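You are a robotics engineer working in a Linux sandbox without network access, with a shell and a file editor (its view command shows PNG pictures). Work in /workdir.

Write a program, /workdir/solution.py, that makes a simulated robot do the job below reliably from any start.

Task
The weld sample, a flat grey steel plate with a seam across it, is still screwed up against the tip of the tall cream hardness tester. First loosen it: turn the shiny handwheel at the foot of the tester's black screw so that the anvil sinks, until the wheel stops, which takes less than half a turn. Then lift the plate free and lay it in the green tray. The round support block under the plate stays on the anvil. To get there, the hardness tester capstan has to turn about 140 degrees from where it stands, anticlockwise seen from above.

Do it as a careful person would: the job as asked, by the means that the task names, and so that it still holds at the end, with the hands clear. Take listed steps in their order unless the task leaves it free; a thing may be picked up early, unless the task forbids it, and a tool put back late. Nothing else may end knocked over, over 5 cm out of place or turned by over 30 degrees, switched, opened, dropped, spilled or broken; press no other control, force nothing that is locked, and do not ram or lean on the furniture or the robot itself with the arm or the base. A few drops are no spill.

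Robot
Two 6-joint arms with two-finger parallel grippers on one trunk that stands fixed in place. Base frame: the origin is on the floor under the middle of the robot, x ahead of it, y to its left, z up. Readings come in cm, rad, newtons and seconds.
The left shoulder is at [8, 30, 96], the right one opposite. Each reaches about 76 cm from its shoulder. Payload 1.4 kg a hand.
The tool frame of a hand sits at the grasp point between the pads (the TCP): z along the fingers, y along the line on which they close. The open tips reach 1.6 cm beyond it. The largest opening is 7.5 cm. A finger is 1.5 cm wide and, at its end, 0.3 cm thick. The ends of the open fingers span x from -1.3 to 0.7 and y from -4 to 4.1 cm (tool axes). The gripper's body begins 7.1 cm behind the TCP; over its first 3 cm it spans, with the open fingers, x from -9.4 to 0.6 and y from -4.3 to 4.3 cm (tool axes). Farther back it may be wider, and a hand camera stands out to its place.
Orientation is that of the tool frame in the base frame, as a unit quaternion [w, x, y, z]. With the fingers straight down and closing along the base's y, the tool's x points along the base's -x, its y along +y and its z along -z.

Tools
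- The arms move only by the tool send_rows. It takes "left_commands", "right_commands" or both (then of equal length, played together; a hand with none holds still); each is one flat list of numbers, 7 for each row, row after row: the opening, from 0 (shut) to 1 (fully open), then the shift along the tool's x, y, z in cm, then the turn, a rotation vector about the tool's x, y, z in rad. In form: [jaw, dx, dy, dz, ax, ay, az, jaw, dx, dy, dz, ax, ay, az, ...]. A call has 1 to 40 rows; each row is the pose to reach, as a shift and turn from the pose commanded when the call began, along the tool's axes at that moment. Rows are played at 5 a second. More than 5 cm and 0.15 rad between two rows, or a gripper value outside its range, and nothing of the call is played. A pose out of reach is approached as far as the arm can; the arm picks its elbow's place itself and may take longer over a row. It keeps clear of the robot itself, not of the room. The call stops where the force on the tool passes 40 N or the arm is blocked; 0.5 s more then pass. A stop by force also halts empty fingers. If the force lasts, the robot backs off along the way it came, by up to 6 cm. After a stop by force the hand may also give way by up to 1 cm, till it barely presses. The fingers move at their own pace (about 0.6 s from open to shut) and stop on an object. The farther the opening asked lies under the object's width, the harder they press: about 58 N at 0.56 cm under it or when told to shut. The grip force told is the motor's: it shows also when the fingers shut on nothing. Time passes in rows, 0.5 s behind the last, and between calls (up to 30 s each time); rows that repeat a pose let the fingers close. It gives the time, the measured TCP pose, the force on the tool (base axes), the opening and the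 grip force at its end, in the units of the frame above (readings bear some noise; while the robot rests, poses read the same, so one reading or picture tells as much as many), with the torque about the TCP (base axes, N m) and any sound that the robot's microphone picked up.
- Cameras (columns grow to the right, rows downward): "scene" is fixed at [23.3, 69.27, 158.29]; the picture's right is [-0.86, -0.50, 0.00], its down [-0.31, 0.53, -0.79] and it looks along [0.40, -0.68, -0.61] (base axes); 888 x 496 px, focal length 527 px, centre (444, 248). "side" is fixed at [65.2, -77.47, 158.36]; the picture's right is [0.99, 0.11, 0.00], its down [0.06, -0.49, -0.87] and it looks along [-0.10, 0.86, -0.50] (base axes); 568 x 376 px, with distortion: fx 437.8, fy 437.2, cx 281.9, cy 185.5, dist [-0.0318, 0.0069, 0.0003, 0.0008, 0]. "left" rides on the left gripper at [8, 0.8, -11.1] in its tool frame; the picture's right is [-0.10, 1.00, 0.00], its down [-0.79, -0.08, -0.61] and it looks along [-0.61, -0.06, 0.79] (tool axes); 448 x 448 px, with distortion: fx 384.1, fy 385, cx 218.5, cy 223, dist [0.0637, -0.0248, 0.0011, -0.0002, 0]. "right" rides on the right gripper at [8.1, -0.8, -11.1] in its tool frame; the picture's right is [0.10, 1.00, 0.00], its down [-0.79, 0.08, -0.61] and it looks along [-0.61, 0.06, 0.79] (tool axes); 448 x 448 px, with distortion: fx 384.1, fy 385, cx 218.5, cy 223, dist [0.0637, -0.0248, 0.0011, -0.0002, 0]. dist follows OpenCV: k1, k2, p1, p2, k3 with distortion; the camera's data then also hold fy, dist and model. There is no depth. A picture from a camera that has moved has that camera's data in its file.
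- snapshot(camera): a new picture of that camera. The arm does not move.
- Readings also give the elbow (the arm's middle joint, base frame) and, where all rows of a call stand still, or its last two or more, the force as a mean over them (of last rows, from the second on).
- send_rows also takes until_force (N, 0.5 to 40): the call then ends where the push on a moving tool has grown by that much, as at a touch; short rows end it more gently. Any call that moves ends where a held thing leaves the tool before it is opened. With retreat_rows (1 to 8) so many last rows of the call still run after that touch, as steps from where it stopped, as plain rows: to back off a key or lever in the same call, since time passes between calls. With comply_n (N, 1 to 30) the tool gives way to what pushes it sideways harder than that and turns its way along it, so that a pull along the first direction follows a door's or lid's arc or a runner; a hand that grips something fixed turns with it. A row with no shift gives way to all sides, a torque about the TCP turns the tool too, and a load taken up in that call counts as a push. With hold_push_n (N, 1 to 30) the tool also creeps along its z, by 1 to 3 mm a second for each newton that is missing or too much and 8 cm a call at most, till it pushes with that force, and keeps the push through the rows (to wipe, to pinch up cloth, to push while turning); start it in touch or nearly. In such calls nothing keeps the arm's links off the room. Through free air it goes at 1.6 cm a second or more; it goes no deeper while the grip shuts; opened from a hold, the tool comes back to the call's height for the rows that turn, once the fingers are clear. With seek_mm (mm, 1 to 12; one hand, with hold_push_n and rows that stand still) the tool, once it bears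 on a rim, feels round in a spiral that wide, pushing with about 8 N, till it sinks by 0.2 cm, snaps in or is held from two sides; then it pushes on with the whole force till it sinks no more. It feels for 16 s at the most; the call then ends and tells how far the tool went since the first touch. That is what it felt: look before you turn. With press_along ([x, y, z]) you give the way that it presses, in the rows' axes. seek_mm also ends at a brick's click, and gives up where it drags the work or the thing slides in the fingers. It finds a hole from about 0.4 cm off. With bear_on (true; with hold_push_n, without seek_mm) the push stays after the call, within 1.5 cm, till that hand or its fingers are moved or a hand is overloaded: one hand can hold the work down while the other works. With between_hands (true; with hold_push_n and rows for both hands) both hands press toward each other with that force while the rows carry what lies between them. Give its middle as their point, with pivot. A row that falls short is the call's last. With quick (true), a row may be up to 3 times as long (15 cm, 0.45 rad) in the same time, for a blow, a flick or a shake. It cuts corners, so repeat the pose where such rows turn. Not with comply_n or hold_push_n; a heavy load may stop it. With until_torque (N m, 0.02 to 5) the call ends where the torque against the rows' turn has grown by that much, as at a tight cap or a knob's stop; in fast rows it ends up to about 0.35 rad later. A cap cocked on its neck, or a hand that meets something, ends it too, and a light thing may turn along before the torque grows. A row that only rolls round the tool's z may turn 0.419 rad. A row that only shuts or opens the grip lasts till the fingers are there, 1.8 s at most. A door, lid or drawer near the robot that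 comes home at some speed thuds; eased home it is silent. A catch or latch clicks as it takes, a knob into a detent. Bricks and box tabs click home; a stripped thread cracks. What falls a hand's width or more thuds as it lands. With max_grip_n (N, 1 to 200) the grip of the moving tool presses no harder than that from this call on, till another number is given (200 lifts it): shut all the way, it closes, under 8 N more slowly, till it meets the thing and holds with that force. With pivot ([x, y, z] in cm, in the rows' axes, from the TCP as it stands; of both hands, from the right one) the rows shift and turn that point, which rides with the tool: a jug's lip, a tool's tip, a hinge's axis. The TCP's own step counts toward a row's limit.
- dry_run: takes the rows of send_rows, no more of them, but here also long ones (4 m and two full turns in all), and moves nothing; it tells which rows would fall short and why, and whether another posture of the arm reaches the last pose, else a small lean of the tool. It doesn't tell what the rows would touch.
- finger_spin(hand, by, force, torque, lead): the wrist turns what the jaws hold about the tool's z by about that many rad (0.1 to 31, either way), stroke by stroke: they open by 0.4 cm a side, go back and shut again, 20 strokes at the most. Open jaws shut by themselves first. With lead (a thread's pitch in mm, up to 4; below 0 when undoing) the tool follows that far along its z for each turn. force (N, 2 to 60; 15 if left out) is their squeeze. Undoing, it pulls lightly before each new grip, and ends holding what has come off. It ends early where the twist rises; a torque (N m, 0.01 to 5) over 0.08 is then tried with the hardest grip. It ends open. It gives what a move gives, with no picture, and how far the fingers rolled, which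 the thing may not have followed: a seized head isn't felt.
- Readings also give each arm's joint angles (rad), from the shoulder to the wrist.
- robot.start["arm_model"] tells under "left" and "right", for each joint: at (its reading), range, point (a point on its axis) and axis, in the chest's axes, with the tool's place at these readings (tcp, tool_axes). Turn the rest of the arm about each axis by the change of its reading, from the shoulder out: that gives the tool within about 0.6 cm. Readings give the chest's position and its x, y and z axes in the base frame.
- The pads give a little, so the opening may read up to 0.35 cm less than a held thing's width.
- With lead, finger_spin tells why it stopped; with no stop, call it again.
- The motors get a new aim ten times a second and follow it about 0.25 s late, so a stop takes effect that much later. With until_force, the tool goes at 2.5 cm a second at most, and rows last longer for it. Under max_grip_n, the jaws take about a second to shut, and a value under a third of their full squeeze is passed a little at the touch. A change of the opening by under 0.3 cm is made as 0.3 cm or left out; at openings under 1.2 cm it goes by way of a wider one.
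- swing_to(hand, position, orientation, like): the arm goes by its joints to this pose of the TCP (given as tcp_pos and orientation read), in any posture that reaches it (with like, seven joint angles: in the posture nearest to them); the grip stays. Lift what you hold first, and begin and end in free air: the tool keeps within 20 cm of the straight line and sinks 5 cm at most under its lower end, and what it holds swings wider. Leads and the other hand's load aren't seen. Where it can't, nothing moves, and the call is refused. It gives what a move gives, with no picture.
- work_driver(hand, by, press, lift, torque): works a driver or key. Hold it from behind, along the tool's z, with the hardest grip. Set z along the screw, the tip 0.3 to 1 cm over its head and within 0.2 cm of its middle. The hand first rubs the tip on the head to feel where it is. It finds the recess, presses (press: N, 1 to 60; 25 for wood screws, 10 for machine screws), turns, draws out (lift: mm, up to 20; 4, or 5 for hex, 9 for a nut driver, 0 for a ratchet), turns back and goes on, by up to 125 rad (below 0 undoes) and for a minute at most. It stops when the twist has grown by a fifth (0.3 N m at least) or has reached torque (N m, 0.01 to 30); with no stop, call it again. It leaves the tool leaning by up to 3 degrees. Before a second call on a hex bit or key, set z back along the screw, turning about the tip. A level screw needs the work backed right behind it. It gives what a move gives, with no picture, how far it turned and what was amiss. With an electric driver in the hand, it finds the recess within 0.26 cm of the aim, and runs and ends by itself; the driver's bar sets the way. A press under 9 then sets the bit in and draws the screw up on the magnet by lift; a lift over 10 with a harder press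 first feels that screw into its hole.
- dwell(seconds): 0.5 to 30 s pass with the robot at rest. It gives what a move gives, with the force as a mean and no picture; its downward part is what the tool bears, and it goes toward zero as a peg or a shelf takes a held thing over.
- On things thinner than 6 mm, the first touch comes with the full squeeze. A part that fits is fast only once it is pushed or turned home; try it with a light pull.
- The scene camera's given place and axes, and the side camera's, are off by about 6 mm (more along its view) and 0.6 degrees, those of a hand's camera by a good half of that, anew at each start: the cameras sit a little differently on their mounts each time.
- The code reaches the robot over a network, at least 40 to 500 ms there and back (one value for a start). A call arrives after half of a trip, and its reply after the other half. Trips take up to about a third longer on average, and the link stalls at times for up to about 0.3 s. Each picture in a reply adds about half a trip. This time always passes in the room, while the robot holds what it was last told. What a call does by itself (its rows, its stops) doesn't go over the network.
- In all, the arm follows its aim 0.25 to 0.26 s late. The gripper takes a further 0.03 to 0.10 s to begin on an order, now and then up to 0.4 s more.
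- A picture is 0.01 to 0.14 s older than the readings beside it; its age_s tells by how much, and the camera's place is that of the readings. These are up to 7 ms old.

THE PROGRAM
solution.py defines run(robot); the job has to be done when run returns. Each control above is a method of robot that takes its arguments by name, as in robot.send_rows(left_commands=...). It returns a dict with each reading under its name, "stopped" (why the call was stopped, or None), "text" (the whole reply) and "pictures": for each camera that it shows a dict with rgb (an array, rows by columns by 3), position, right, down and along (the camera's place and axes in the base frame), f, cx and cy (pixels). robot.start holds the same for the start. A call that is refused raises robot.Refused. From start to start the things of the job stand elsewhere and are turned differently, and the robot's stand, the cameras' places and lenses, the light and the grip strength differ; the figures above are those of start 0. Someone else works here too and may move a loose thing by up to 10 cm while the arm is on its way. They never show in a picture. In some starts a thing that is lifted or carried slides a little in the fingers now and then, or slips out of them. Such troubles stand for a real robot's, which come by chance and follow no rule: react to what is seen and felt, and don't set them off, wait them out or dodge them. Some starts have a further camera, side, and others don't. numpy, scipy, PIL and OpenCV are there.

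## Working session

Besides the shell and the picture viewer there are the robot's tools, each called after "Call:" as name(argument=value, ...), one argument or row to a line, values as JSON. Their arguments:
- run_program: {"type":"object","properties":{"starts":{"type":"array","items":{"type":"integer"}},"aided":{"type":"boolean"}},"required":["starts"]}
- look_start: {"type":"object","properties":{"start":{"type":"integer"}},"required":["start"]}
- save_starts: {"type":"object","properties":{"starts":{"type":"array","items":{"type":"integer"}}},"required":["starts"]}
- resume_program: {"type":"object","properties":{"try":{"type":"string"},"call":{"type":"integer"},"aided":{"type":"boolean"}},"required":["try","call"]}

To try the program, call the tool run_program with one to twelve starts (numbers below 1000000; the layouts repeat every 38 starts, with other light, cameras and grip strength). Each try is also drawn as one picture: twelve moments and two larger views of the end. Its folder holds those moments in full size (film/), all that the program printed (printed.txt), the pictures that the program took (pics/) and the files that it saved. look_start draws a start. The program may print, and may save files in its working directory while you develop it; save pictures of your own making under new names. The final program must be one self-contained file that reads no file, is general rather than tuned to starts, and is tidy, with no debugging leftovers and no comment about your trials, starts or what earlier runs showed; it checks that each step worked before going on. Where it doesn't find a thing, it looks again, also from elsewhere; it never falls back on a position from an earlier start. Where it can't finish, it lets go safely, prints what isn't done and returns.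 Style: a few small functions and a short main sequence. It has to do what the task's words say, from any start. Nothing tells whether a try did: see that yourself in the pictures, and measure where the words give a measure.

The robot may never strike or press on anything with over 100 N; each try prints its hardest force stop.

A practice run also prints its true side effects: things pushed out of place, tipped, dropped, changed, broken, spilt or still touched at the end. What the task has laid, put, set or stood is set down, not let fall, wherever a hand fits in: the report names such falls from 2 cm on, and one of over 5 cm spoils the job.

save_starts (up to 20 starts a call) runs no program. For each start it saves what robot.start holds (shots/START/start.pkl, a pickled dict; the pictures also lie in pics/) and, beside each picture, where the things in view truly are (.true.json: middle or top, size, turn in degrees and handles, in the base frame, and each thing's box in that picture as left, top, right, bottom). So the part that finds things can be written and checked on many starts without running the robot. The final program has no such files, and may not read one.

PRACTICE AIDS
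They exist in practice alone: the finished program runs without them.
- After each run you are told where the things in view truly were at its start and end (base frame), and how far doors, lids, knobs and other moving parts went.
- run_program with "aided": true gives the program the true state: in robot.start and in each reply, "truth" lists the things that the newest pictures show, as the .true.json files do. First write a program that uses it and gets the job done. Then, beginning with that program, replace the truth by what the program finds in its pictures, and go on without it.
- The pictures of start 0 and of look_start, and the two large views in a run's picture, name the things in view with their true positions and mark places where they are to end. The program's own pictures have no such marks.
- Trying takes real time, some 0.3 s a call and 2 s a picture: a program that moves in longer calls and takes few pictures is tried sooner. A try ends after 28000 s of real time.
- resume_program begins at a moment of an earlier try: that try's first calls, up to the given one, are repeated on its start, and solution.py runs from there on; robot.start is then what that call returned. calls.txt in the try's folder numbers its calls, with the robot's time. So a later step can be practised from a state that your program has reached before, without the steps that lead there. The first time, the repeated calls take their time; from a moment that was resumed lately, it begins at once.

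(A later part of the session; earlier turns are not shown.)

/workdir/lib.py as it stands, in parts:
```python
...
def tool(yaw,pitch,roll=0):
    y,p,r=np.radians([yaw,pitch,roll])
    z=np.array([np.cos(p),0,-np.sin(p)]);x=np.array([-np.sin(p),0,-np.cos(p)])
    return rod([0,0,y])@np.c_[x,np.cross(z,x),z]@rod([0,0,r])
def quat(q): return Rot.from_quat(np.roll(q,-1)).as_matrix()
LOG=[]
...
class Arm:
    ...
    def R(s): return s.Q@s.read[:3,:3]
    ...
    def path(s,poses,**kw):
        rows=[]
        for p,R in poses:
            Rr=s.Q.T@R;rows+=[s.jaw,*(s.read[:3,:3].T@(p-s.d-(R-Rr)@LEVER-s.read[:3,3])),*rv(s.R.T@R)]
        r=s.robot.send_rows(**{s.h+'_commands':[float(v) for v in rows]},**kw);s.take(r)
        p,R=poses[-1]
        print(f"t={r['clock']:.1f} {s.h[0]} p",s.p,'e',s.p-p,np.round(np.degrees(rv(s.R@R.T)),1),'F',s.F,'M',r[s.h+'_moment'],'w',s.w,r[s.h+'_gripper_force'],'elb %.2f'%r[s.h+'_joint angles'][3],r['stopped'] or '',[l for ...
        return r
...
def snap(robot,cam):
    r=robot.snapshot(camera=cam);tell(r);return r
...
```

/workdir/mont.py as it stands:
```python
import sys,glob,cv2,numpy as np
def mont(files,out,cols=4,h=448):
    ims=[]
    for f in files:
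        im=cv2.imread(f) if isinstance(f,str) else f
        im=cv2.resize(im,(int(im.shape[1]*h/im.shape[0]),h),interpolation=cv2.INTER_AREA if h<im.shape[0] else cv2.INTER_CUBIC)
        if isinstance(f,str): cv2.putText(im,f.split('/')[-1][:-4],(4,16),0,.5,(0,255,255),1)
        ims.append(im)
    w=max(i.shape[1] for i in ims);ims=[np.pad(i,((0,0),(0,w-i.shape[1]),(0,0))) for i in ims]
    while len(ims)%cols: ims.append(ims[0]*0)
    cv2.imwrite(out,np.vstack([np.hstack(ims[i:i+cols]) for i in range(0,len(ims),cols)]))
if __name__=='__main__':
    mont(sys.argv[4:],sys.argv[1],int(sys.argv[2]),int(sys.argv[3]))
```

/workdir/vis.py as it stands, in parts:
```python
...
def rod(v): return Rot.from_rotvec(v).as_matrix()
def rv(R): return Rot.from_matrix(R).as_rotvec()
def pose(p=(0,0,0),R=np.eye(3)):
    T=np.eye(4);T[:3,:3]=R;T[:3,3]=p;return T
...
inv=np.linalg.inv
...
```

View /workdir/runs/003_start11/film.png

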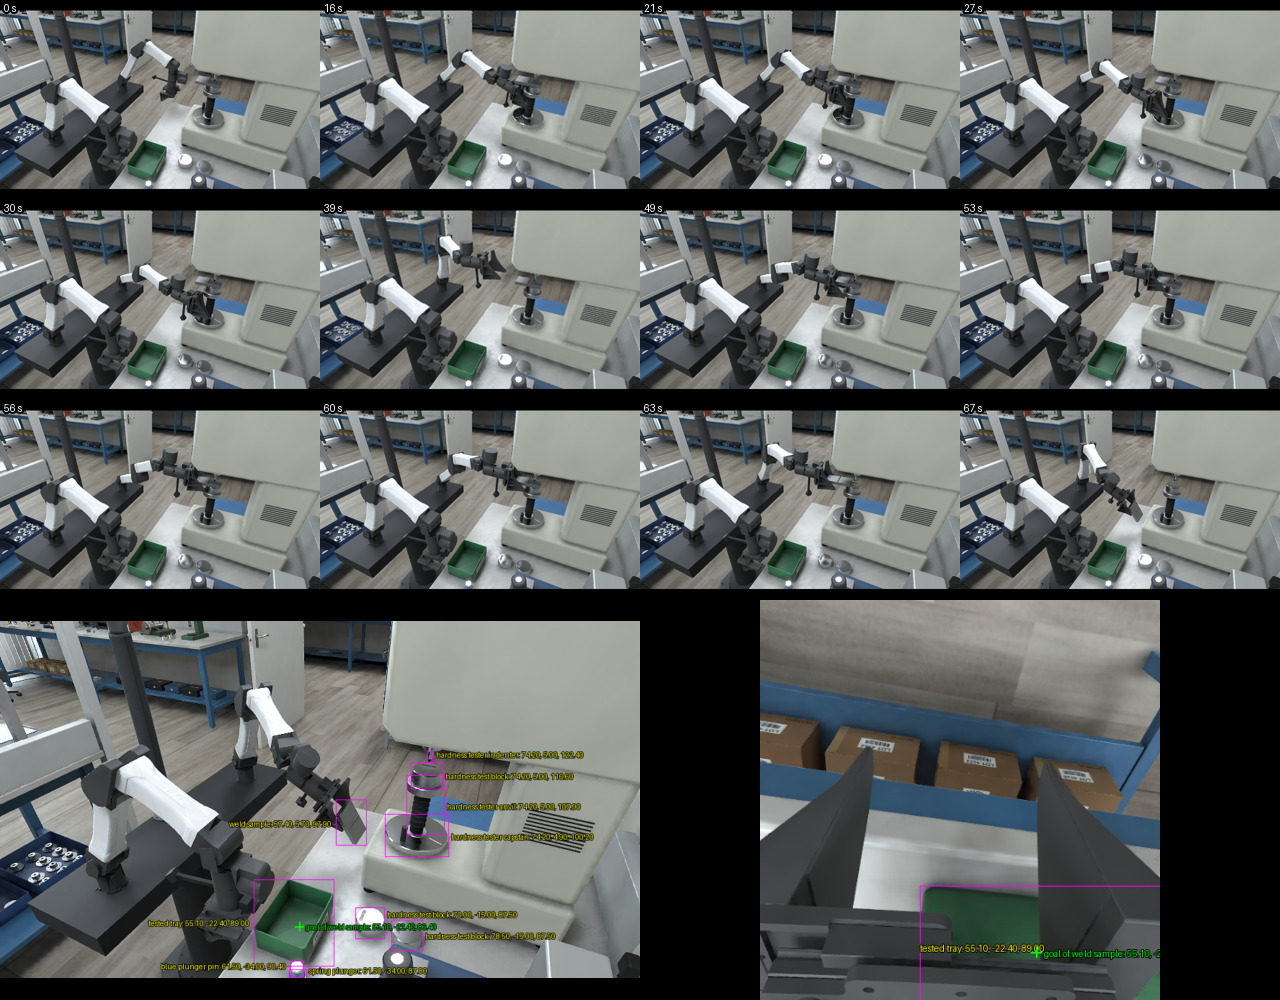

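```bash
cd /workdir; sed -n '48,80p' runs/003_start11/calls.txt | cut -c1-170; python3 - <<'E'
from mont import *
import glob
f=sorted(glob.glob('runs/003_start11/pics/*scene.png'));print([x[-13:-10] for x in f])
ims=[cv2.imread(x)[130:370,380:680] for x in [f[1],f[6],f[10],f[11],f[-3],f[-1]]]
mont(ims,'v/a.png',3,480)
E
```

```text
48 48.6 s send_rows
49 48.8 s snapshot
50 49.0 s snapshot
51 50.7 s send_rows
52 50.8 s snapshot
53 51.0 s snapshot
54 52.0 s send_rows
55 52.1 s snapshot
56 53.1 s send_rows
57 53.3 s snapshot
58 54.5 s send_rows
59 54.6 s snapshot
60 56.0 s send_rows
61 56.2 s snapshot
62 57.2 s send_rows
63 57.4 s snapshot
64 58.6 s send_rows
65 58.8 s snapshot
66 59.9 s send_rows
67 60.0 s snapshot
68 61.2 s send_rows
69 61.3 s snapshot
70 62.4 s send_rows
71 62.6 s snapshot
72 64.2 s send_rows
73 64.3 s snapshot
74 64.5 s snapshot
75 66.8 s send_rows
76 67.0 s snapshot
77 67.2 s snapshot
['000', '020', '022', '024', '026', '028', '030', '032', '034', '038', '055', '057', '060', '062', '064', '066', '068', '070', '072', '074', '076', '078', '081']
```

View /workdir/v/a.png

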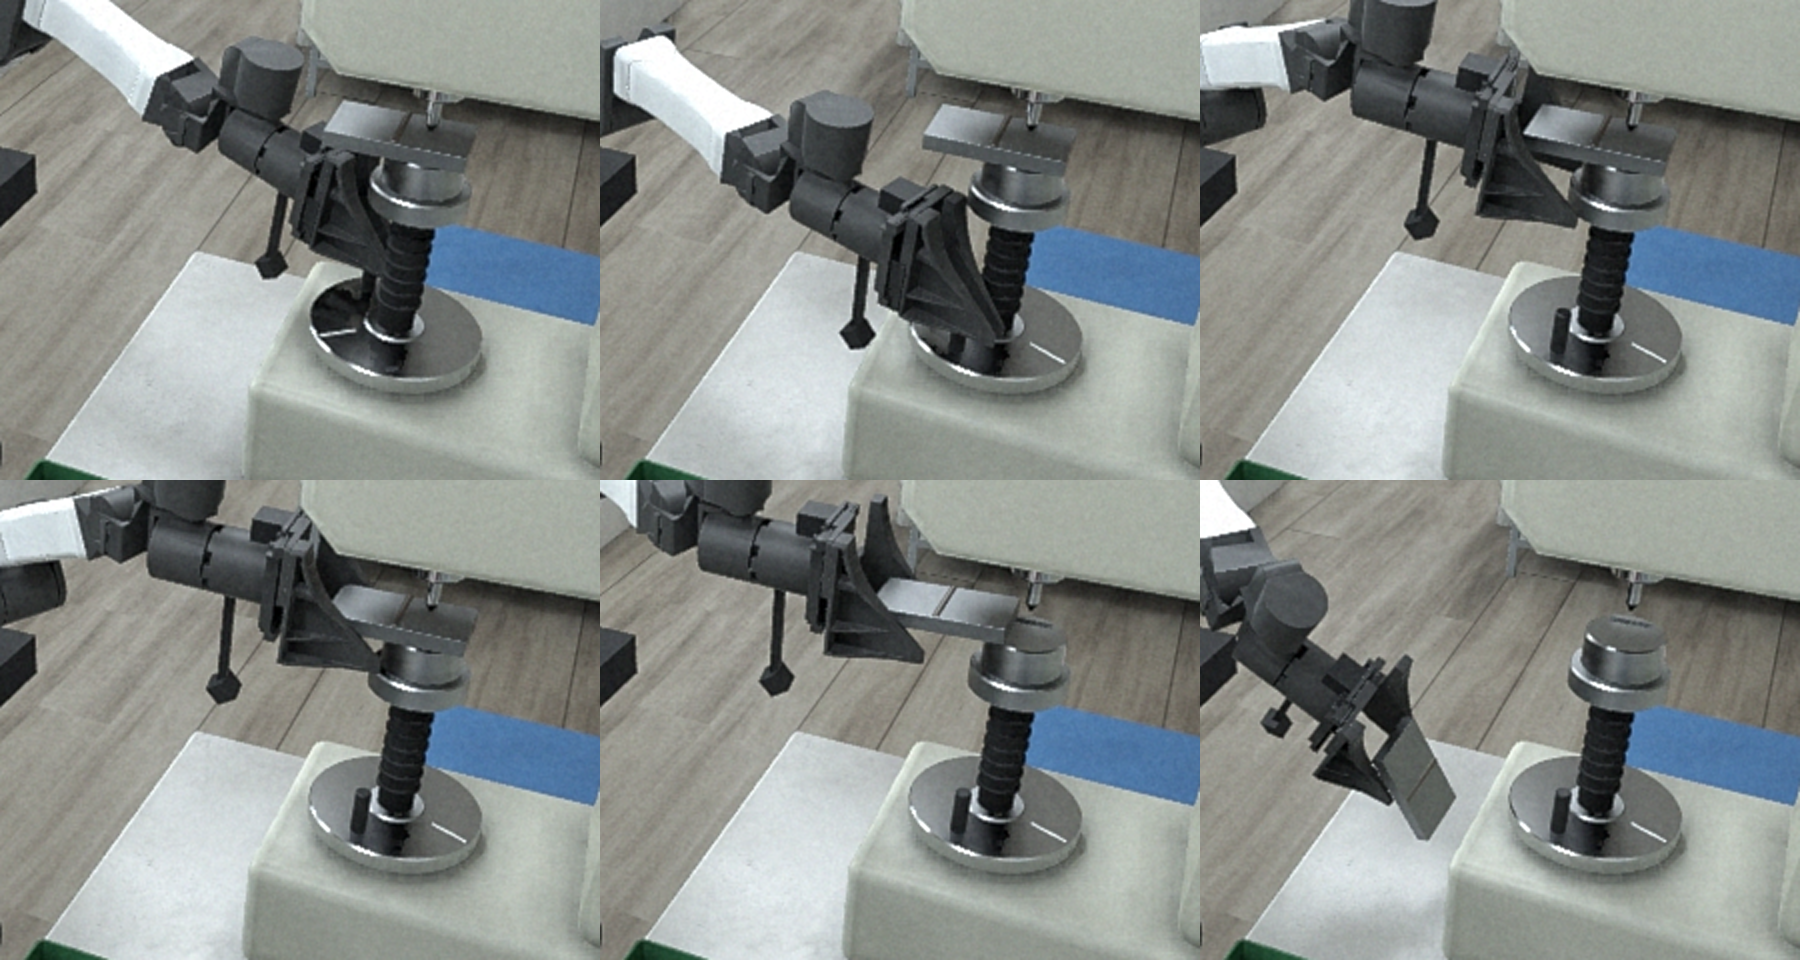

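```bash
cd /workdir
cat > lib2.py <<'E'
def ypr(R):
    z=R[:,2];yaw=np.degrees(np.arctan2(z[1],z[0]));p=-np.degrees(np.arcsin(z[2]));return np.array([yaw,p,np.degrees(rv(tool(yaw,p).T@R)[2])])
class Raw:
    def __init__(s,robot,h):
        s.robot=robot;s.h=h;s.jaw=1.;s.take(robot.start);s.cmd=s.read.copy()
    def take(s,r):
        s.r=r;s.read=pose(r[s.h+'_tcp_pos'],quat(r[s.h+'_orientation']));s.F=np.array(r[s.h+'_ft_force']);s.w=r[s.h+'_width'];s.q=np.array(r[s.h+'_joint angles'])[[0,1,3,4,5,6]]
    def send(s,Ts,**kw):
        rows=[]
        for T in Ts: D=inv(s.cmd)@T;rows+=[s.jaw,*D[:3,3],*rv(D[:3,:3])]
        r=s.robot.send_rows(**{s.h+'_commands':[float(v) for v in rows]},**kw);s.take(r);s.cmd=Ts[-1]
        print(f"t={r['clock']:.1f} cmd",s.cmd[:3,3],ypr(s.cmd[:3,:3]).round(1),'read',s.read[:3,3],ypr(s.read[:3,:3]).round(1),'q',s.q,'F',s.F,'w',s.w,r[s.h+'_gripper_force'],(r['stopped'] or '')[:90],[l for l in r['text'].split('\n') if not l.startswith(('left','right','chest','clock','truth','stop'))] or '')
        if 'now the measured' in r['text']: s.cmd=s.read.copy()
        return r
    def by(s,d,pitch=0,n=1,**kw):
        return s.send([pose(s.cmd[:3,3]+np.array(d)*k/n,rod([0,np.radians(pitch)*k/n,0])@s.cmd[:3,:3]) for k in range(1,n+1)],**kw)
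E
cat > e3.py <<'E'
def run(robot):
    L=Raw(robot,'left')
    print(robot.dry_run(left_commands=[1,0,0,0,0,0,0,1,-5,0,8,0,0,0])['text'])
    L.by((0,0,0),n=2)
    L.jaw=.83;L.by((0,0,0))
    L.jaw=0;L.by((0,0,0),max_grip_n=10);snap(robot,'scene')
    L.by((0,0,0),n=3,max_grip_n=200);snap(robot,'scene')
    for k in range(8):
        L.by((-.55,0,1.3),-1.9,2);snap(robot,'scene')
    for k in range(4):
        L.by((-2.5,0,0),0,3);snap(robot,'scene')
    L.by((0,0,0),n=20);snap(robot,'scene')
    L.by((-3,0,-10),0,10);snap(robot,'scene')
    print(robot.dwell(seconds=3)['text'][:300])
E
cat vis.py lib.py lib2.py e3.py > solution.py
```

```text
(no output)
```

Call:
resume_program(
  try="003_start11",
  call=48,
  aided=true,
)

```text
start 11: the program ran to its end; ended at 83 s after 36 calls; force stops 4, the hardest at 51 N; side effects: weld sample is still touched; picture: runs/004_start11/film.png
truly, at the start (base frame, cm): hardness tester capstan middle [74.1, 5.1, 100.2], turned to 140.4 degrees (shut 0.0, open 1260.0); weld sample middle [72.0, 5.0, 119.2], turned -180.0 degrees; tested tray inside top [55.1, -22.4, 86.4], turned 91.0 degrees; tested tray middle [55.1, -22.4, 89.0], turned 91.0 degrees; spring plunger middle [61.5, -34.0, 87.8], turned -90.0 degrees; blue plunger pin middle [61.5, -34.0, 90.4], slid to -0.0 (shut 0.0, open 1.8); spring plunger middle [61.5, -41.0, 87.8], turned -90.0 degrees; red plunger pin middle [61.5, -41.0, 90.4], slid to -0.0 (shut 0.0, open 1.8); spring plunger middle [61.5, -48.0, 87.8], turned -90.0 degrees; hardness test block middle [70.0, -15.0, 87.5], turned -90.0 degrees; hardness test block middle [78.5, -15.0, 87.5], turned -90.0 degrees; spring tester power button middle [78.4, -42.8, 107.5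], slid to -0.0 (shut 0.0, open 0.3)
truly, at the end (base frame, cm): hardness tester capstan middle [74.2, 4.9, 100.2], turned to 22.3 degrees (shut 0.0, open 1260.0); weld sample middle [57.4, 3.0, 91.3], turned 166.0 degrees; tested tray inside top [55.1, -22.4, 86.4], turned 91.0 degrees; tested tray middle [55.1, -22.4, 89.0], turned 91.0 degrees; spring plunger middle [61.5, -34.0, 87.8], turned -90.0 degrees; blue plunger pin middle [61.5, -34.0, 90.4], slid to -0.0 (shut 0.0, open 1.8); spring plunger middle [61.5, -41.0, 87.8], turned -90.0 degrees; red plunger pin middle [61.5, -41.0, 90.4], slid to -0.0 (shut 0.0, open 1.8); hardness test block middle [70.0, -15.0, 87.5], turned -90.0 degrees; hardness tester anvil middle [74.2, 5.0, 107.9], slid to 0.06 (shut 0.0, open 3.5); spring plunger middle [61.5, -48.0, 87.8], turned -90.0 degrees; hardness test block middle [78.5, -15.0, 87.5], turned -90.0 degrees; hardness test block middle [74.2, 5.0, 116.6], turned 180.0 degrees; hardness tester indenter middle [74.2, 5.0, 122.4], slid to -0.0 (shut 0.0, open 0.6); spring tester power button middle [78.4, -42.8, 107.5], slid to -0.0 (shut 0.0, open 0.3)
truly, parts that move: hardness tester capstan turns from 0 (shut) to 1260 (open) degrees: 140.4 at the start, 22.3 to 140.8 on the way, 22.3 at the end; blue plunger pin slides from 0 (shut) to 18 (open) mm: -0 at the start, -0 to -0 on the way, -0 at the end; red plunger pin slides from 0 (shut) to 18 (open) mm: -0 at the start, -0 to -0 on the way, -0 at the end; spring tester power button slides from 0 (shut) to 3 (open) mm: -0 at the start, -0 to -0 on the way, -0 at the end; hardness tester anvil slides from 0 (shut) to 35 (open) mm: 3.9 at the start, 0.6 to 3.9 on the way, 0.6 at the end; hardness tester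 power button slides from 0 (shut) to 3 (open) mm: -0 at the start, -0 to -0 on the way, -0 at the end; hardness tester indenter slides from 0 (shut) to 6 (open) mm: -0 at the start, -0 to 0.3 on the way, -0 at the end; hardness tester start button slides from 0 (shut) to 3 (open) mm: -0 at the start, -0 to -0 on the way, -0 at the end
3.3  -2. ] read [ 67.31   4.02 118.26] [ 1.5 -1.6  4.1] q [ 0.54  0.77  0.77  0.    2.13 -0.09] F [-2.8  3.  -2.8] w 5.85 49.0 stopped in row 2 (left hand): the arm was blocked; the commanded pose is now the measured  
    truth wheel 22.4 plate [70.5, 4.1, 118.9] 179.0 9 block [74.2, 5.0, 116.6]
t=64.9 cmd [ 66.76   4.02 119.56] [ 1.5 -3.5  4.1] read [ 67.28   3.98 118.3 ] [ 1.5 -2.6  3.9] q [ 0.54  0.76  0.8  -0.04  2.14 -0.1 ] F [ 4.9 -2.   1.1] w 5.85 49.5  
    truth wheel 22.3 plate [70.5, 4.1, 118.8] 179.0 9 block [74.2, 5.0, 116.6]
t=66.4 cmd [ 64.26   4.02 119.56] [ 1.5 -3.5  4.1] read [ 64.85   3.8  118.09] [ 1.2 -2.5  4.7] q [ 0.57  0.64  1.01 -0.13  2.16 -0.11] F [ 9.3 -5.4  1.9] w 5.85 49.0  
    truth wheel 22.3 plate [68.2, 3.8, 118.6] 178.0 10 block [74.2, 5.0, 116.6]
t=67.8 cmd [ 61.76   4.02 119.56] [ 1.5 -3.5  4.1] read [ 62.09   3.54 115.03] [0.6 2.2 8.9] q [ 0.6   0.54  1.2  -0.13  2.18 -0.13] F [ 3.5 -1.4 -4.2] w 5.85 49.5  
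    truth wheel 22.3 plate [65.2, 3.1, 114.8] 175.0 16 block [74.2, 5.0, 116.6]
t=69.8 cmd [ 59.26   4.02 119.56] [ 1.5 -3.5  4.1] read [ 58.99   3.74 104.32] [ 1.  17.2 19.6] q [ 0.63  0.54  1.39  0.02  2.19 -0.12] F [ 0.3 -0.3 -5.4] w 5.85 49.7 stopped in row 3 (left hand): the arm was blocked; the commanded pose is now the measured  
    truth wheel 22.3 plate [62.5, 3.2, 104.3] 174.0 22 block [74.2, 5.0, 116.6]
t=71.8 cmd [ 56.49   3.74 104.32] [ 1.  17.2 19.6] read [55.57  3.96 99.44] [ 0.6 24.8 24.5] q [ 0.66  0.5   1.52  0.08  2.17 -0.11] F [-1.8  0.5 -1.2] w 5.85 49.7 stopped in row 3 (left hand): the arm was blocked; the commanded pose is now the measured  
    truth wheel 22.3 plate [58.9, 3.0, 99.8] 166.0 24 block [74.2, 5.0, 116.6]
t=76.7 cmd [55.57  3.96 99.44] [ 0.6 24.8 24.5] read [55.52  3.93 99.35] [ 0.6 24.9 24.7] q [ 0.66  0.5   1.52  0.08  2.17 -0.11] F [-1.1  0.4 -1. ] w 5.85 48.9  
    truth wheel 22.3 plate [58.8, 3.0, 99.8] 166.0 24 block [74.2, 5.0, 116.6]
t=79.5 cmd [52.57  3.96 89.44] [ 0.6 24.8 24.5] read [53.96  3.64 90.6 ] [ 0.9 22.8 24.3] q [ 0.69  0.59  1.79 -0.3   2.21 -0.1 ] F [-0.9  1.3  1.3] w 5.85 49.3  
    truth wheel 22.3 plate [57.4, 3.0, 91.3] 166.0 24 block [74.2, 5.0, 116.6]
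clock: 83.4
left_tcp_pos: [53.96, 3.64, 90.61]
left_orientation: [0.54, 0.17, 0.815, 0.121]
left_ft_force: [-1.8, 2.0, 0.7]
left_mean force: [-1.41, 1.33, 1.6]
left_moment: [0.06, 0.41, -0.14]
left_width: 5.85
left_gripper_force: 49.3
left_joint angles: [0.693, 0.592, 0.0, 1.789, -0.304, 2.215, -0.1
```

```bash
cd /workdir; cut -c1-230 runs/004_start11/printed.txt | sed -e 's/block \[.*//' -e 's/wheel 22..//' | head -34
```

```text
left hand would fall short: row 2 (row 2: the arm is stretched; short by 9.3 cm and 0.0 rad; no clear posture reaches the last pose from here)
t=49.8 cmd [ 68.78   4.91 121.85] [ 2.6 -4.7 -4.5] read [ 69.13   4.73 119.78] [ 2.7 -2.3 -3. ] q [0.51 0.93 0.41 0.18 2.12 0.03] F [-14.4   8.5  -8.1] w 7.49 0.2  
t=51.4 cmd [ 68.78   4.91 121.85] [ 2.6 -4.7 -4.5] read [ 69.67   4.33 117.5 ] [ 1.9  0.  -1.5] q [0.51 0.95 0.42 0.2  2.11 0.03] F [10.4 -5.6  2.9] w 6.35 0.0 stopped in row 1 (left hand): the force on the tool passed its limit a
t=52.6 cmd [ 69.67   4.33 117.5 ] [ 1.9  0.  -1.5] read [ 69.45   4.46 118.83] [ 1.8 -1.7 -2.6] q [0.51 0.93 0.44 0.17 2.11 0.03] F [-1.6  1.  -0.9] w 5.93 9.2  
    truth  plate [72.0, 5.0, 118.9] -180.0 0 
t=54.1 cmd [ 69.67   4.33 117.5 ] [ 1.9  0.  -1.5] read [ 69.4    4.5  118.82] [ 1.9 -1.5 -2.5] q [0.51 0.93 0.45 0.17 2.11 0.03] F [ 5.8 -4.8  2.4] w 5.85 48.8  
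    truth  plate [72.0, 5.0, 118.9] -180.0 0 
t=55.4 cmd [ 69.12   4.33 118.8 ] [ 1.9 -1.9 -1.6] read [ 69.09   4.38 118.77] [ 1.8 -1.4 -2.3] q [0.51 0.9  0.51 0.14 2.11 0.03] F [ 2.1 -0.7  1.1] w 5.85 49.1  
    truth  plate [72.0, 5.0, 118.9] -180.0 0 
t=56.6 cmd [ 68.57   4.33 120.1 ] [ 1.9 -3.8 -1.7] read [ 68.9    4.43 118.62] [ 1.7 -1.6 -1.7] q [0.51 0.86 0.58 0.1  2.12 0.01] F [13.9 -6.2  2.8] w 5.85 49.5  
    truth  plate [72.0, 4.9, 118.9] -180.0 1 
t=58.0 cmd [ 68.02   4.33 121.4 ] [ 1.9 -5.7 -1.7] read [ 68.64   4.48 118.89] [ 2.1 -2.6 -1.1] q [ 0.52  0.83  0.64  0.04  2.12 -0.01] F [16.2 -8.5  3.3] w 5.85 49.7  
    truth  plate [71.9, 4.9, 118.9] -180.0 2 
t=59.3 cmd [ 67.47   4.33 122.7 ] [ 1.9 -7.6 -1.8] read [ 68.28   4.51 118.97] [ 2.  -2.6  0.4] q [ 0.52  0.81  0.68  0.03  2.13 -0.04] F [11.9 -5.5  1. ] w 5.85 49.0  
    truth  plate [71.6, 4.8, 119.0] -180.0 3 
t=60.6 cmd [ 66.92   4.33 124.  ] [ 1.9 -9.5 -1.9] read [ 68.02   4.47 119.07] [ 2.1 -2.9  1.5] q [ 0.53  0.8   0.7   0.01  2.13 -0.06] F [12.6 -6.4  1.2] w 5.85 49.3  
    truth  plate [71.4, 4.7, 119.0] -180.0 4 
t=61.9 cmd [ 66.37   4.33 125.3 ] [  1.9 -11.4  -1.9] read [ 67.54   4.26 119.15] [ 1.7 -2.9  2.9] q [ 0.53  0.78  0.74 -0.    2.13 -0.08] F [11.  -4.4  0.6] w 5.85 49.3  
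    truth  plate [70.9, 4.4, 119.1] 180.0 6 
t=63.6 cmd [ 65.82   4.33 126.6 ] [  1.9 -13.3  -2. ] read [ 67.31   4.02 118.26] [ 1.5 -1.6  4.1] q [ 0.54  0.77  0.77  0.    2.13 -0.09] F [-2.8  3.  -2.8] w 5.85 49.0 stopped in row 2 (left hand): the arm was blocked; the comma
    truth  plate [70.5, 4.1, 118.9] 179.0 9 
t=64.9 cmd [ 66.76   4.02 119.56] [ 1.5 -3.5  4.1] read [ 67.28   3.98 118.3 ] [ 1.5 -2.6  3.9] q [ 0.54  0.76  0.8  -0.04  2.14 -0.1 ] F [ 4.9 -2.   1.1] w 5.85 49.5  
    truth  plate [70.5, 4.1, 118.8] 179.0 9 
t=66.4 cmd [ 64.26   4.02 119.56] [ 1.5 -3.5  4.1] read [ 64.85   3.8  118.09] [ 1.2 -2.5  4.7] q [ 0.57  0.64  1.01 -0.13  2.16 -0.11] F [ 9.3 -5.4  1.9] w 5.85 49.0  
    truth  plate [68.2, 3.8, 118.6] 178.0 10 
t=67.8 cmd [ 61.76   4.02 119.56] [ 1.5 -3.5  4.1] read [ 62.09   3.54 115.03] [0.6 2.2 8.9] q [ 0.6   0.54  1.2  -0.13  2.18 -0.13] F [ 3.5 -1.4 -4.2] w 5.85 49.5  
    truth  plate [65.2, 3.1, 114.8] 175.0 16 
t=69.8 cmd [ 59.26   4.02 119.56] [ 1.5 -3.5  4.1] read [ 58.99   3.74 104.32] [ 1.  17.2 19.6] q [ 0.63  0.54  1.39  0.02  2.19 -0.12] F [ 0.3 -0.3 -5.4] w 5.85 49.7 stopped in row 3 (left hand): the arm was blocked; the commande
    truth  plate [62.5, 3.2, 104.3] 174.0 22 
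t=71.8 cmd [ 56.49   3.74 104.32] [ 1.  17.2 19.6] read [55.57  3.96 99.44] [ 0.6 24.8 24.5] q [ 0.66  0.5   1.52  0.08  2.17 -0.11] F [-1.8  0.5 -1.2] w 5.85 49.7 stopped in row 3 (left hand): the arm was blocked; the commanded p
    truth  plate [58.9, 3.0, 99.8] 166.0 24 
t=76.7 cmd [55.57  3.96 99.44] [ 0.6 24.8 24.5] read [55.52  3.93 99.35] [ 0.6 24.9 24.7] q [ 0.66  0.5   1.52  0.08  2.17 -0.11] F [-1.1  0.4 -1. ] w 5.85 48.9  
    truth  plate [58.8, 3.0, 99.8] 166.0 24 
t=79.5 cmd [52.57  3.96 89.44] [ 0.6 24.8 24.5] read [53.96  3.64 90.6 ] [ 0.9 22.8 24.3] q [ 0.69  0.59  1.79 -0.3   2.21 -0.1 ] F [-0.9  1.3  1.3] w 5.85 49.3  
```

```bash
cd /workdir
cat > e4.py <<'E'
def run(robot):
    L=Raw(robot,'left');L.cmd=pose([40,30,89.5],tool(0,90))
    L.jaw=0
    def to(p,R,n,hold=0):
        a=L.cmd;v=rv(a[:3,:3].T@R)
        L.send([pose(a[:3,3]+(np.array(p)-a[:3,3])*k/n,a[:3,:3]@rod(v*k/n)) for k in list(range(1,n+1))+[n]*hold])
    to([40,25,104],tool(0,70),6)
    to([52,10,100],tool(-20,25),12)
    to([52,10,90],tool(-20,25),8)
    for z in (88,86,84,82,81,80,79,78,77):
        to([52,10,z],tool(-20,25),3,6)
        if L.r['stopped']: break
    to([52,10,92],tool(-20,25),8)
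    to([52,10,76],tool(-20,25),32,8)
    to([52,10,92],tool(-20,25),8)
    to([52,10,77],tool(-20,25),6,20)
    to([52,10,92],tool(-20,25),8)
    a=L.cmd
    L.send([pose([52,10,z],tool(-20,25)) for z in [89,86,83,80,77,76,76,76,76,76,76,76,76,76,76,76,76,80,84,88,92]])
    to([52,10,92],tool(-20,25),8)
    to([52,10,84],tool(-20,25),8)
    for p in (31,35,39,43):
        to([52,10,84],tool(-20,p),3,6)
        if L.r['stopped']: break
E
cat vis.py lib.py lib2.py e4.py > solution.py
```

```text
(no output)
```

Call:
run_program(
  starts=[11],
  aided=true,
)

```text
start 11: the program ran to its end; ended at 29 s after 14 calls; force stops 6, the hardest at 40 N; side effects: none; picture: runs/005_start11/film.png
truly, at the start (base frame, cm): hardness tester capstan middle [74.1, 5.1, 100.2], turned to 140.4 degrees (shut 0.0, open 1260.0); weld sample middle [72.0, 5.0, 119.2], turned -180.0 degrees; tested tray inside top [55.1, -22.4, 86.4], turned 91.0 degrees; tested tray middle [55.1, -22.4, 89.0], turned 91.0 degrees; spring plunger middle [61.5, -34.0, 87.8], turned -90.0 degrees; blue plunger pin middle [61.5, -34.0, 90.4], slid to -0.0 (shut 0.0, open 1.8); spring plunger middle [61.5, -41.0, 87.8], turned -90.0 degrees; red plunger pin middle [61.5, -41.0, 90.4], slid to -0.0 (shut 0.0, open 1.8); spring plunger middle [61.5, -48.0, 87.8], turned -90.0 degrees; hardness test block middle [70.0, -15.0, 87.5], turned -90.0 degrees; hardness test block middle [78.5, -15.0, 87.5], turned -90.0 degrees; spring tester power button middle [78.4, -42.8, 107.5], slid to -0.0 (shut 0.0, open 0.3)
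truly, at the end (base frame, cm): hardness tester capstan middle [74.1, 5.1, 100.2], turned to 140.4 degrees (shut 0.0, open 1260.0); weld sample middle [72.0, 5.0, 119.2], turned -180.0 degrees; tested tray inside top [55.1, -22.4, 86.4], turned 91.0 degrees; tested tray middle [55.1, -22.4, 89.0], turned 91.0 degrees; spring plunger middle [61.5, -34.0, 87.8], turned -90.0 degrees; blue plunger pin middle [61.5, -34.0, 90.4], slid to -0.0 (shut 0.0, open 1.8); spring plunger middle [61.5, -41.0, 87.8], turned -90.0 degrees; red plunger pin middle [61.5, -41.0, 90.4], slid to -0.0 (shut 0.0, open 1.8); spring plunger middle [61.5, -48.0, 87.8], turned -90.0 degrees; hardness tester anvil middle [74.2, 5.0, 108.3], slid to 0.39 (shut 0.0, open 3.5); hardness test block middle [70.0, -15.0, 87.5], turned -90.0 degrees; hardness test block middle [78.5, -15.0, 87.5], turned -90.0 degrees; hardness test block middle [74.2, 5.0, 116.9], turned -180.0 degrees; hardness tester indenter middle [74.2, 5.0, 122.4], slid to -0.0 (shut 0.0, open 0.6); spring tester power button middle [78.4, -42.8, 107.5], slid to -0.0 (shut 0.0, open 0.3)
truly, parts that move: hardness tester capstan turns from 0 (shut) to 1260 (open) degrees: 140.4 at the start, 140.4 to 140.4 on the way, 140.4 at the end; blue plunger pin slides from 0 (shut) to 18 (open) mm: -0 at the start, -0 to -0 on the way, -0 at the end; red plunger pin slides from 0 (shut) to 18 (open) mm: -0 at the start, -0 to -0 on the way, -0 at the end; spring tester power button slides from 0 (shut) to 3 (open) mm: -0 at the start, -0 to -0 on the way, -0 at the end; hardness tester anvil slides from 0 (shut) to 35 (open) mm: 3.9 at the start, 3.9 to 3.9 on the way, 3.9 at the end; hardness tester power button slides from 0 (shut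) to 3 (open) mm: -0 at the start, -0 to -0 on the way, -0 at the end; hardness tester indenter slides from 0 (shut) to 6 (open) mm: -0 at the start, -0 to -0 on the way, -0 at the end; hardness tester start button slides from 0 (shut) to 3 (open) mm: -0 at the start, -0 to -0 on the way, -0 at the end
 q [ 0.43  0.15  2.01 -0.17  1.66  0.03] F [ 4.  -0.3  3.1] w 0.0 39.3  
t=7.2 cmd [52. 10. 90.] [-20.  25.   0.] read [51.99 10.33 89.61] [-19.3  24.    0.3] q [ 0.43  0.37  2.19 -0.57  1.66  0.03] F [1.2 0.9 3.7] w 0.0 39.3  
t=9.7 cmd [52. 10. 88.] [-20.  25.   0.] read [52.5  10.1  89.28] [-19.5  21.3   0.1] q [ 0.43  0.4   2.21 -0.67  1.66  0.03] F [-4.7  3.   7.6] w 0.0 39.2  
t=10.8 cmd [52. 10. 86.] [-20.  25.   0.] read [52.77 10.02 89.51] [-19.4  20.   -0. ] q [ 0.43  0.41  2.22 -0.7   1.66  0.03] F [-2.7  1.9  1.4] w 0.0 0.0 stopped in row 3 (left hand): the force on the tool passed its limit at 40 N (the readings 
t=13.0 cmd [52. 10. 92.] [-20.  25.   0.] read [51.84 10.28 90.88] [-19.7  26.3   0.2] q [ 0.43  0.33  2.15 -0.44  1.65  0.03] F [ 0.1  0.9 -3.1] w 0.0 0.0  
t=16.5 cmd [52. 10. 76.] [-20.  25.   0.] read [53.14  9.67 89.6 ] [-19.9  19.1  -0.2] q [ 0.43  0.43  2.2  -0.72  1.65  0.03] F [0.2 0.5 0.5] w 0.0 0.1 stopped in row 14 (left hand): the force on the tool passed its limit at 40 N (the reading 
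t=18.7 cmd [52. 10. 92.] [-20.  25.   0.] read [51.75 10.16 90.73] [-19.8  26.4   0.1] q [ 0.43  0.33  2.15 -0.45  1.65  0.04] F [-0.3  0.8 -3.4] w 0.0 0.2  
t=20.1 cmd [52. 10. 77.] [-20.  25.   0.] read [52.69  9.78 89.53] [-19.8  20.4  -0.3] q [ 0.43  0.41  2.21 -0.69  1.65  0.04] F [0.9 0.5 0.5] w 0.0 0.1 stopped in row 4 (left hand): the force on the tool passed its limit at 40 N (the readings 
t=22.4 cmd [52. 10. 92.] [-20.  25.   0.] read [51.72 10.14 90.83] [-20.1  26.8   0.1] q [ 0.43  0.33  2.14 -0.43  1.64  0.04] F [ 1.1 -0.3 -3.5] w 0.0 0.0  
t=23.6 cmd [52. 10. 92.] [-20.  25.   0.] read [52.29  9.88 89.57] [-20.2  24.1  -0.1] q [ 0.43  0.38  2.17 -0.56  1.64  0.04] F [-0.5  0.3  0.6] w 0.0 0.0 stopped in row 3 (left hand): the force on the tool passed its limit at 40 N (the readings 
t=25.8 cmd [52. 10. 92.] [-20.  25.  -0.] read [51.66 10.1  90.92] [-20.   26.    0.1] q [ 0.43  0.32  2.15 -0.45  1.64  0.04] F [ 0.9  0.6 -1.6] w 0.0 0.1  
t=27.3 cmd [52. 10. 84.] [-20.  25.  -0.] read [52.1  10.04 89.53] [-20.   24.6  -0. ] q [ 0.43  0.38  2.18 -0.55  1.64  0.04] F [ 1.2 -0.7  0.8] w 0.0 0.1 stopped in row 5 (left hand): the force on the tool passed its limit at 40 N (the readings 
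t=28.5 cmd [52. 10. 84.] [-20.  31.   0.] read [52.47  9.89 89.48] [-20.1  24.2  -0.2] q [ 0.43  0.39  2.17 -0.56  1.64  0.04] F [ 1.6 -0.5 -0.3] w 0.0 0.0 stopped in row 3 (left hand): the force on the tool passed its limit at 40 N (the readings
```

```bash
cd /workdir; cat > t4.py <<'E'
import sys,re,kin,numpy as np
np.set_printoptions(precision=2,suppress=True,linewidth=200,floatmode='fixed',sign=' ')
for l in open(sys.argv[1]):
    if not l.startswith('t='):
        if 'truth' in l: print('      ',re.sub('block.*|wheel \S+|truth','',l).strip())
        continue
    a=[np.array(x.split(),float) for x in re.findall(r'\[([-0-9. e]+)\]',l)]
    q,e=kin.ik('left',a[0],kin.tool(*a[1]),a[4].copy())
    p,R,ax,pt=kin.fk('left',a[4]);J=np.cross(ax,p-pt)/100
    print(l[:7],'qc',q,'%.1f'%e,'qc-q',q-a[4],'JtF',J@a[5],'STOP' if 'stopped' in l else '')
E
python3 t4.py runs/004_start11/printed.txt | grep ^t; echo; python3 t4.py runs/005_start11/printed.txt
```

```text
t=49.8  qc [ 0.51  0.92  0.40  0.16  2.12  0.03] 0.0 qc-q [-0.00 -0.01 -0.01 -0.02  0.00 -0.00] JtF [-1.69  1.30  2.23  2.32  1.52 -0.42] 
t=51.4  qc [ 0.51  0.92  0.40  0.16  2.12  0.03] 0.0 qc-q [-0.00 -0.03 -0.02 -0.04  0.01 -0.00] JtF [ 0.87  0.65 -0.54 -1.15 -0.97  0.26] STOP
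t=52.6  qc [ 0.51  0.95  0.43  0.19  2.11  0.03] 0.0 qc-q [-0.00  0.02 -0.01  0.02  0.00 -0.00] JtF [-0.22  0.16  0.27  0.27  0.17 -0.05] 
t=54.1  qc [ 0.51  0.95  0.43  0.19  2.11  0.03] 0.0 qc-q [-0.00  0.02 -0.02  0.02  0.00 -0.00] JtF [ 1.55  0.08 -0.59 -0.82 -0.82  0.22] 
t=55.4  qc [ 0.51  0.89  0.52  0.12  2.12  0.01] 0.0 qc-q [ 0.00 -0.01  0.01 -0.02  0.01 -0.02] JtF [-0.10 -0.24 -0.37 -0.33 -0.13  0.04] 
t=56.6  qc [ 0.52  0.85  0.58  0.06  2.12 -0.01] 0.0 qc-q [ 0.01 -0.01  0.00 -0.04  0.00 -0.02] JtF [ 0.39  1.60 -0.45 -1.18 -1.12  0.30] 
t=58.0  qc [ 0.53  0.81  0.63  0.01  2.13 -0.03] 0.0 qc-q [ 0.01 -0.02 -0.01 -0.03  0.01 -0.02] JtF [ 1.14  2.09 -0.53 -1.28 -1.51  0.40] 
t=59.3  qc [ 0.53  0.78  0.66 -0.03  2.13 -0.05] 0.0 qc-q [ 0.01 -0.03 -0.02 -0.06 -0.00 -0.01] JtF [ 0.41  2.34  0.15 -0.65 -1.02  0.26] 
t=60.6  qc [ 0.54  0.76  0.69 -0.07  2.13 -0.07] 0.0 qc-q [ 0.01 -0.04 -0.01 -0.08  0.00 -0.01] JtF [ 0.71  2.47  0.11 -0.70 -1.16  0.30] 
t=61.9  qc [ 0.54  0.74  0.71 -0.11  2.13 -0.09] 0.0 qc-q [ 0.01 -0.04 -0.03 -0.11  0.00 -0.01] JtF [-0.10  2.27  0.19 -0.52 -0.82  0.21] 
t=63.6  qc [ 0.55  0.72  0.73 -0.15  2.14 -0.12] 0.0 qc-q [ 0.01 -0.05 -0.04 -0.15  0.01 -0.03] JtF [-1.11  0.93  1.16  0.75  0.53 -0.13] STOP
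t=64.9  qc [ 0.55  0.74  0.80 -0.04  2.14 -0.11] 0.0 qc-q [ 0.01 -0.02 -0.00  0.00  0.00 -0.01] JtF [-0.04  0.45 -0.35 -0.41 -0.38  0.09] 
t=66.4  qc [ 0.57  0.61  1.01 -0.13  2.17 -0.11] 0.0 qc-q [ 0.00 -0.03  0.00  0.00  0.01 -0.00] JtF [ 0.73  1.18 -0.80 -0.76 -0.98  0.24] 
t=67.8  qc [ 0.60  0.51  1.17 -0.19  2.20 -0.12] 0.0 qc-q [ 0.00 -0.03 -0.03 -0.06  0.02  0.01] JtF [-0.14  3.20  1.79  0.67 -0.27  0.09] 
t=69.8  qc [ 0.63  0.42  1.31 -0.23  2.23 -0.12] 0.0 qc-q [ 0.00 -0.12 -0.08 -0.25  0.04  0.00] JtF [ 0.08  3.07  2.24  0.90 -0.25  0.09] STOP
t=71.8  qc [ 0.66  0.46  1.50 -0.01  2.22 -0.11] 0.0 qc-q [ 0.00 -0.04 -0.02 -0.09  0.05  0.00] JtF [ 0.22  0.57  0.82  0.44 -0.01  0.01] STOP
t=76.7  qc [ 0.66  0.50  1.52  0.08  2.17 -0.11] 0.0 qc-q [-0.00  0.00  0.00 -0.00 -0.00  0.00] JtF [ 0.09  0.49  0.62  0.32 -0.00  0.01] 
t=79.5  qc [ 0.70  0.57  1.84 -0.29  2.21 -0.08] 0.0 qc-q [ 0.01 -0.02  0.05  0.01 -0.00  0.02] JtF [-0.39 -0.59 -0.06  0.01  0.26 -0.07] 

t=1.9 c qc [ 0.15  0.15  1.43  1.22  1.62  0.14] 0.0 qc-q [ 0.00  0.02 -0.08  0.05 -0.01  0.00] JtF [-0.25  1.20  2.29  1.32  0.11 -0.06] 
t=5.0 c qc [ 0.43  0.16  1.96 -0.12  1.65  0.04] 0.0 qc-q [ 0.00  0.01 -0.05  0.05 -0.01  0.01] JtF [-0.64 -1.34 -2.20 -1.14  0.20 -0.05] 
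t=7.2 c qc [ 0.43  0.36  2.17 -0.52  1.65  0.04] 0.0 qc-q [ 0.00 -0.01 -0.02  0.05 -0.01  0.01] JtF [-0.65 -1.83 -1.65 -0.84  0.23 -0.06] 
t=9.7 c qc [ 0.43  0.41  2.19 -0.60  1.65  0.04] 0.0 qc-q [ 0.00  0.01 -0.02  0.07 -0.01  0.01] JtF [-0.46 -3.34 -1.21 -0.87  0.23 -0.06] 
t=10.8  qc [ 0.43  0.47  2.21 -0.68  1.65  0.04] 0.0 qc-q [ 0.00  0.06 -0.01  0.02 -0.01  0.01] JtF [-0.35 -0.46  0.47  0.11  0.15 -0.04] STOP
t=13.0  qc [ 0.43  0.31  2.14 -0.44  1.65  0.04] 0.0 qc-q [ 0.00 -0.02 -0.01  0.00 -0.00  0.01] JtF [-0.43  1.50  1.30  0.64  0.13 -0.04] 
t=16.5  qc [ 0.43  0.83  2.20 -1.02  1.65  0.04] 0.0 qc-q [ 0.00  0.40 -0.00 -0.30 -0.00  0.01] JtF [-0.28 -0.25 -0.18 -0.10  0.09 -0.02] STOP
t=18.7  qc [ 0.43  0.31  2.14 -0.44  1.65  0.04] 0.0 qc-q [ 0.00 -0.02 -0.01  0.01 -0.00 -0.00] JtF [-0.31  1.66  1.52  0.75  0.09 -0.03] 
t=20.1  qc [ 0.43  0.79  2.20 -0.99  1.65  0.04] 0.0 qc-q [ 0.00  0.38 -0.01 -0.30 -0.00 -0.00] JtF [-0.41 -0.28 -0.38 -0.18  0.13 -0.03] STOP
t=22.4  qc [ 0.43  0.31  2.14 -0.44  1.65  0.04] 0.0 qc-q [ 0.00 -0.02  0.00 -0.01  0.01 -0.00] JtF [-0.08  1.62  1.04  0.51  0.01 -0.00] 
t=23.6  qc [ 0.43  0.31  2.14 -0.44  1.65  0.04] 0.0 qc-q [ 0.00 -0.07 -0.03  0.12  0.01 -0.00] JtF [-0.04 -0.26 -0.05 -0.04  0.02 -0.00] STOP
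t=25.8  qc [ 0.43  0.31  2.14 -0.44  1.65  0.04] 0.0 qc-q [ 0.00 -0.01 -0.01  0.01  0.01 -0.00] JtF [-0.45  0.74  0.47  0.23  0.14 -0.04] 
t=27.3  qc [ 0.43  0.54  2.22 -0.75  1.65  0.04] 0.0 qc-q [ 0.00  0.16  0.04 -0.20  0.01 -0.00] JtF [ 0.08 -0.48 -0.74 -0.36 -0.03  0.01] STOP
t=28.5  qc [ 0.43  0.52  2.14 -0.54  1.64  0.04] 0.0 qc-q [-0.00  0.13 -0.03  0.02 -0.00  0.00] JtF [-0.09  0.03 -0.40 -0.17  0.02 -0.00] STOP/workdir/t4.py:5: SyntaxWarning: invalid escape sequence '\S'
  if 'truth' in l: print('      ',re.sub('block.*|wheel \S+|truth','',l).strip())
/workdir/t4.py:5: SyntaxWarning: invalid escape sequence '\S'
  if 'truth' in l: print('      ',re.sub('block.*|wheel \S+|truth','',l).strip())
```

```bash
cd /workdir; python3 - <<'E'
s=open('lib2.py').read()
s=s.replace("        if 'now the measured'","        LOG.append((s.cmd,r));pickle.dump(LOG,open('log.pkl','wb'))\n        if 'now the measured'").replace("'F',s.F,","'F',s.F,'M',r[s.h+'_moment'],").replace("'q',s.q,","")
s+='''    def to(s,p,R,n,hold=0,**kw):
        a=s.cmd;v=rv(a[:3,:3].T@R)
        return s.send([pose(a[:3,3]+(np.array(p)-a[:3,3])*k/n,a[:3,:3]@rod(v*k/n)) for k in list(range(1,n+1))+[n]*hold],**kw)
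'''
open('lib2.py','w').write(s)
E
cat > e4.py <<'E'
def run(robot):
    L=Raw(robot,'left');L.cmd=pose([40,30,89],tool(0,90));L.to([40,25,104],tool(0,70),6)
    R=tool(-20,25)
    L.to([52,10,100],R,12)
    for z in (100,98,97.5,97,97,97.5,98,98.5,99,99.5,100,100,94,92,91,90,89.5,89,88.5,88,88,87.5,87,86.5,86,85.5,85,84):
        L.to([52,10,z],R,2,3)
        if L.r['stopped']: print(L.r['text']);break
    L.to([52,10,100],R,8)
    rng=np.random.default_rng(0)
    for k in range(25):
        L.to([50,12,108]+rng.normal(size=3)*3,tool(*([-15,15,0]+rng.normal(size=3)*8)),10,3)
E
cat vis.py lib.py lib2.py e4.py > solution.py
```

```text
(no output)
```

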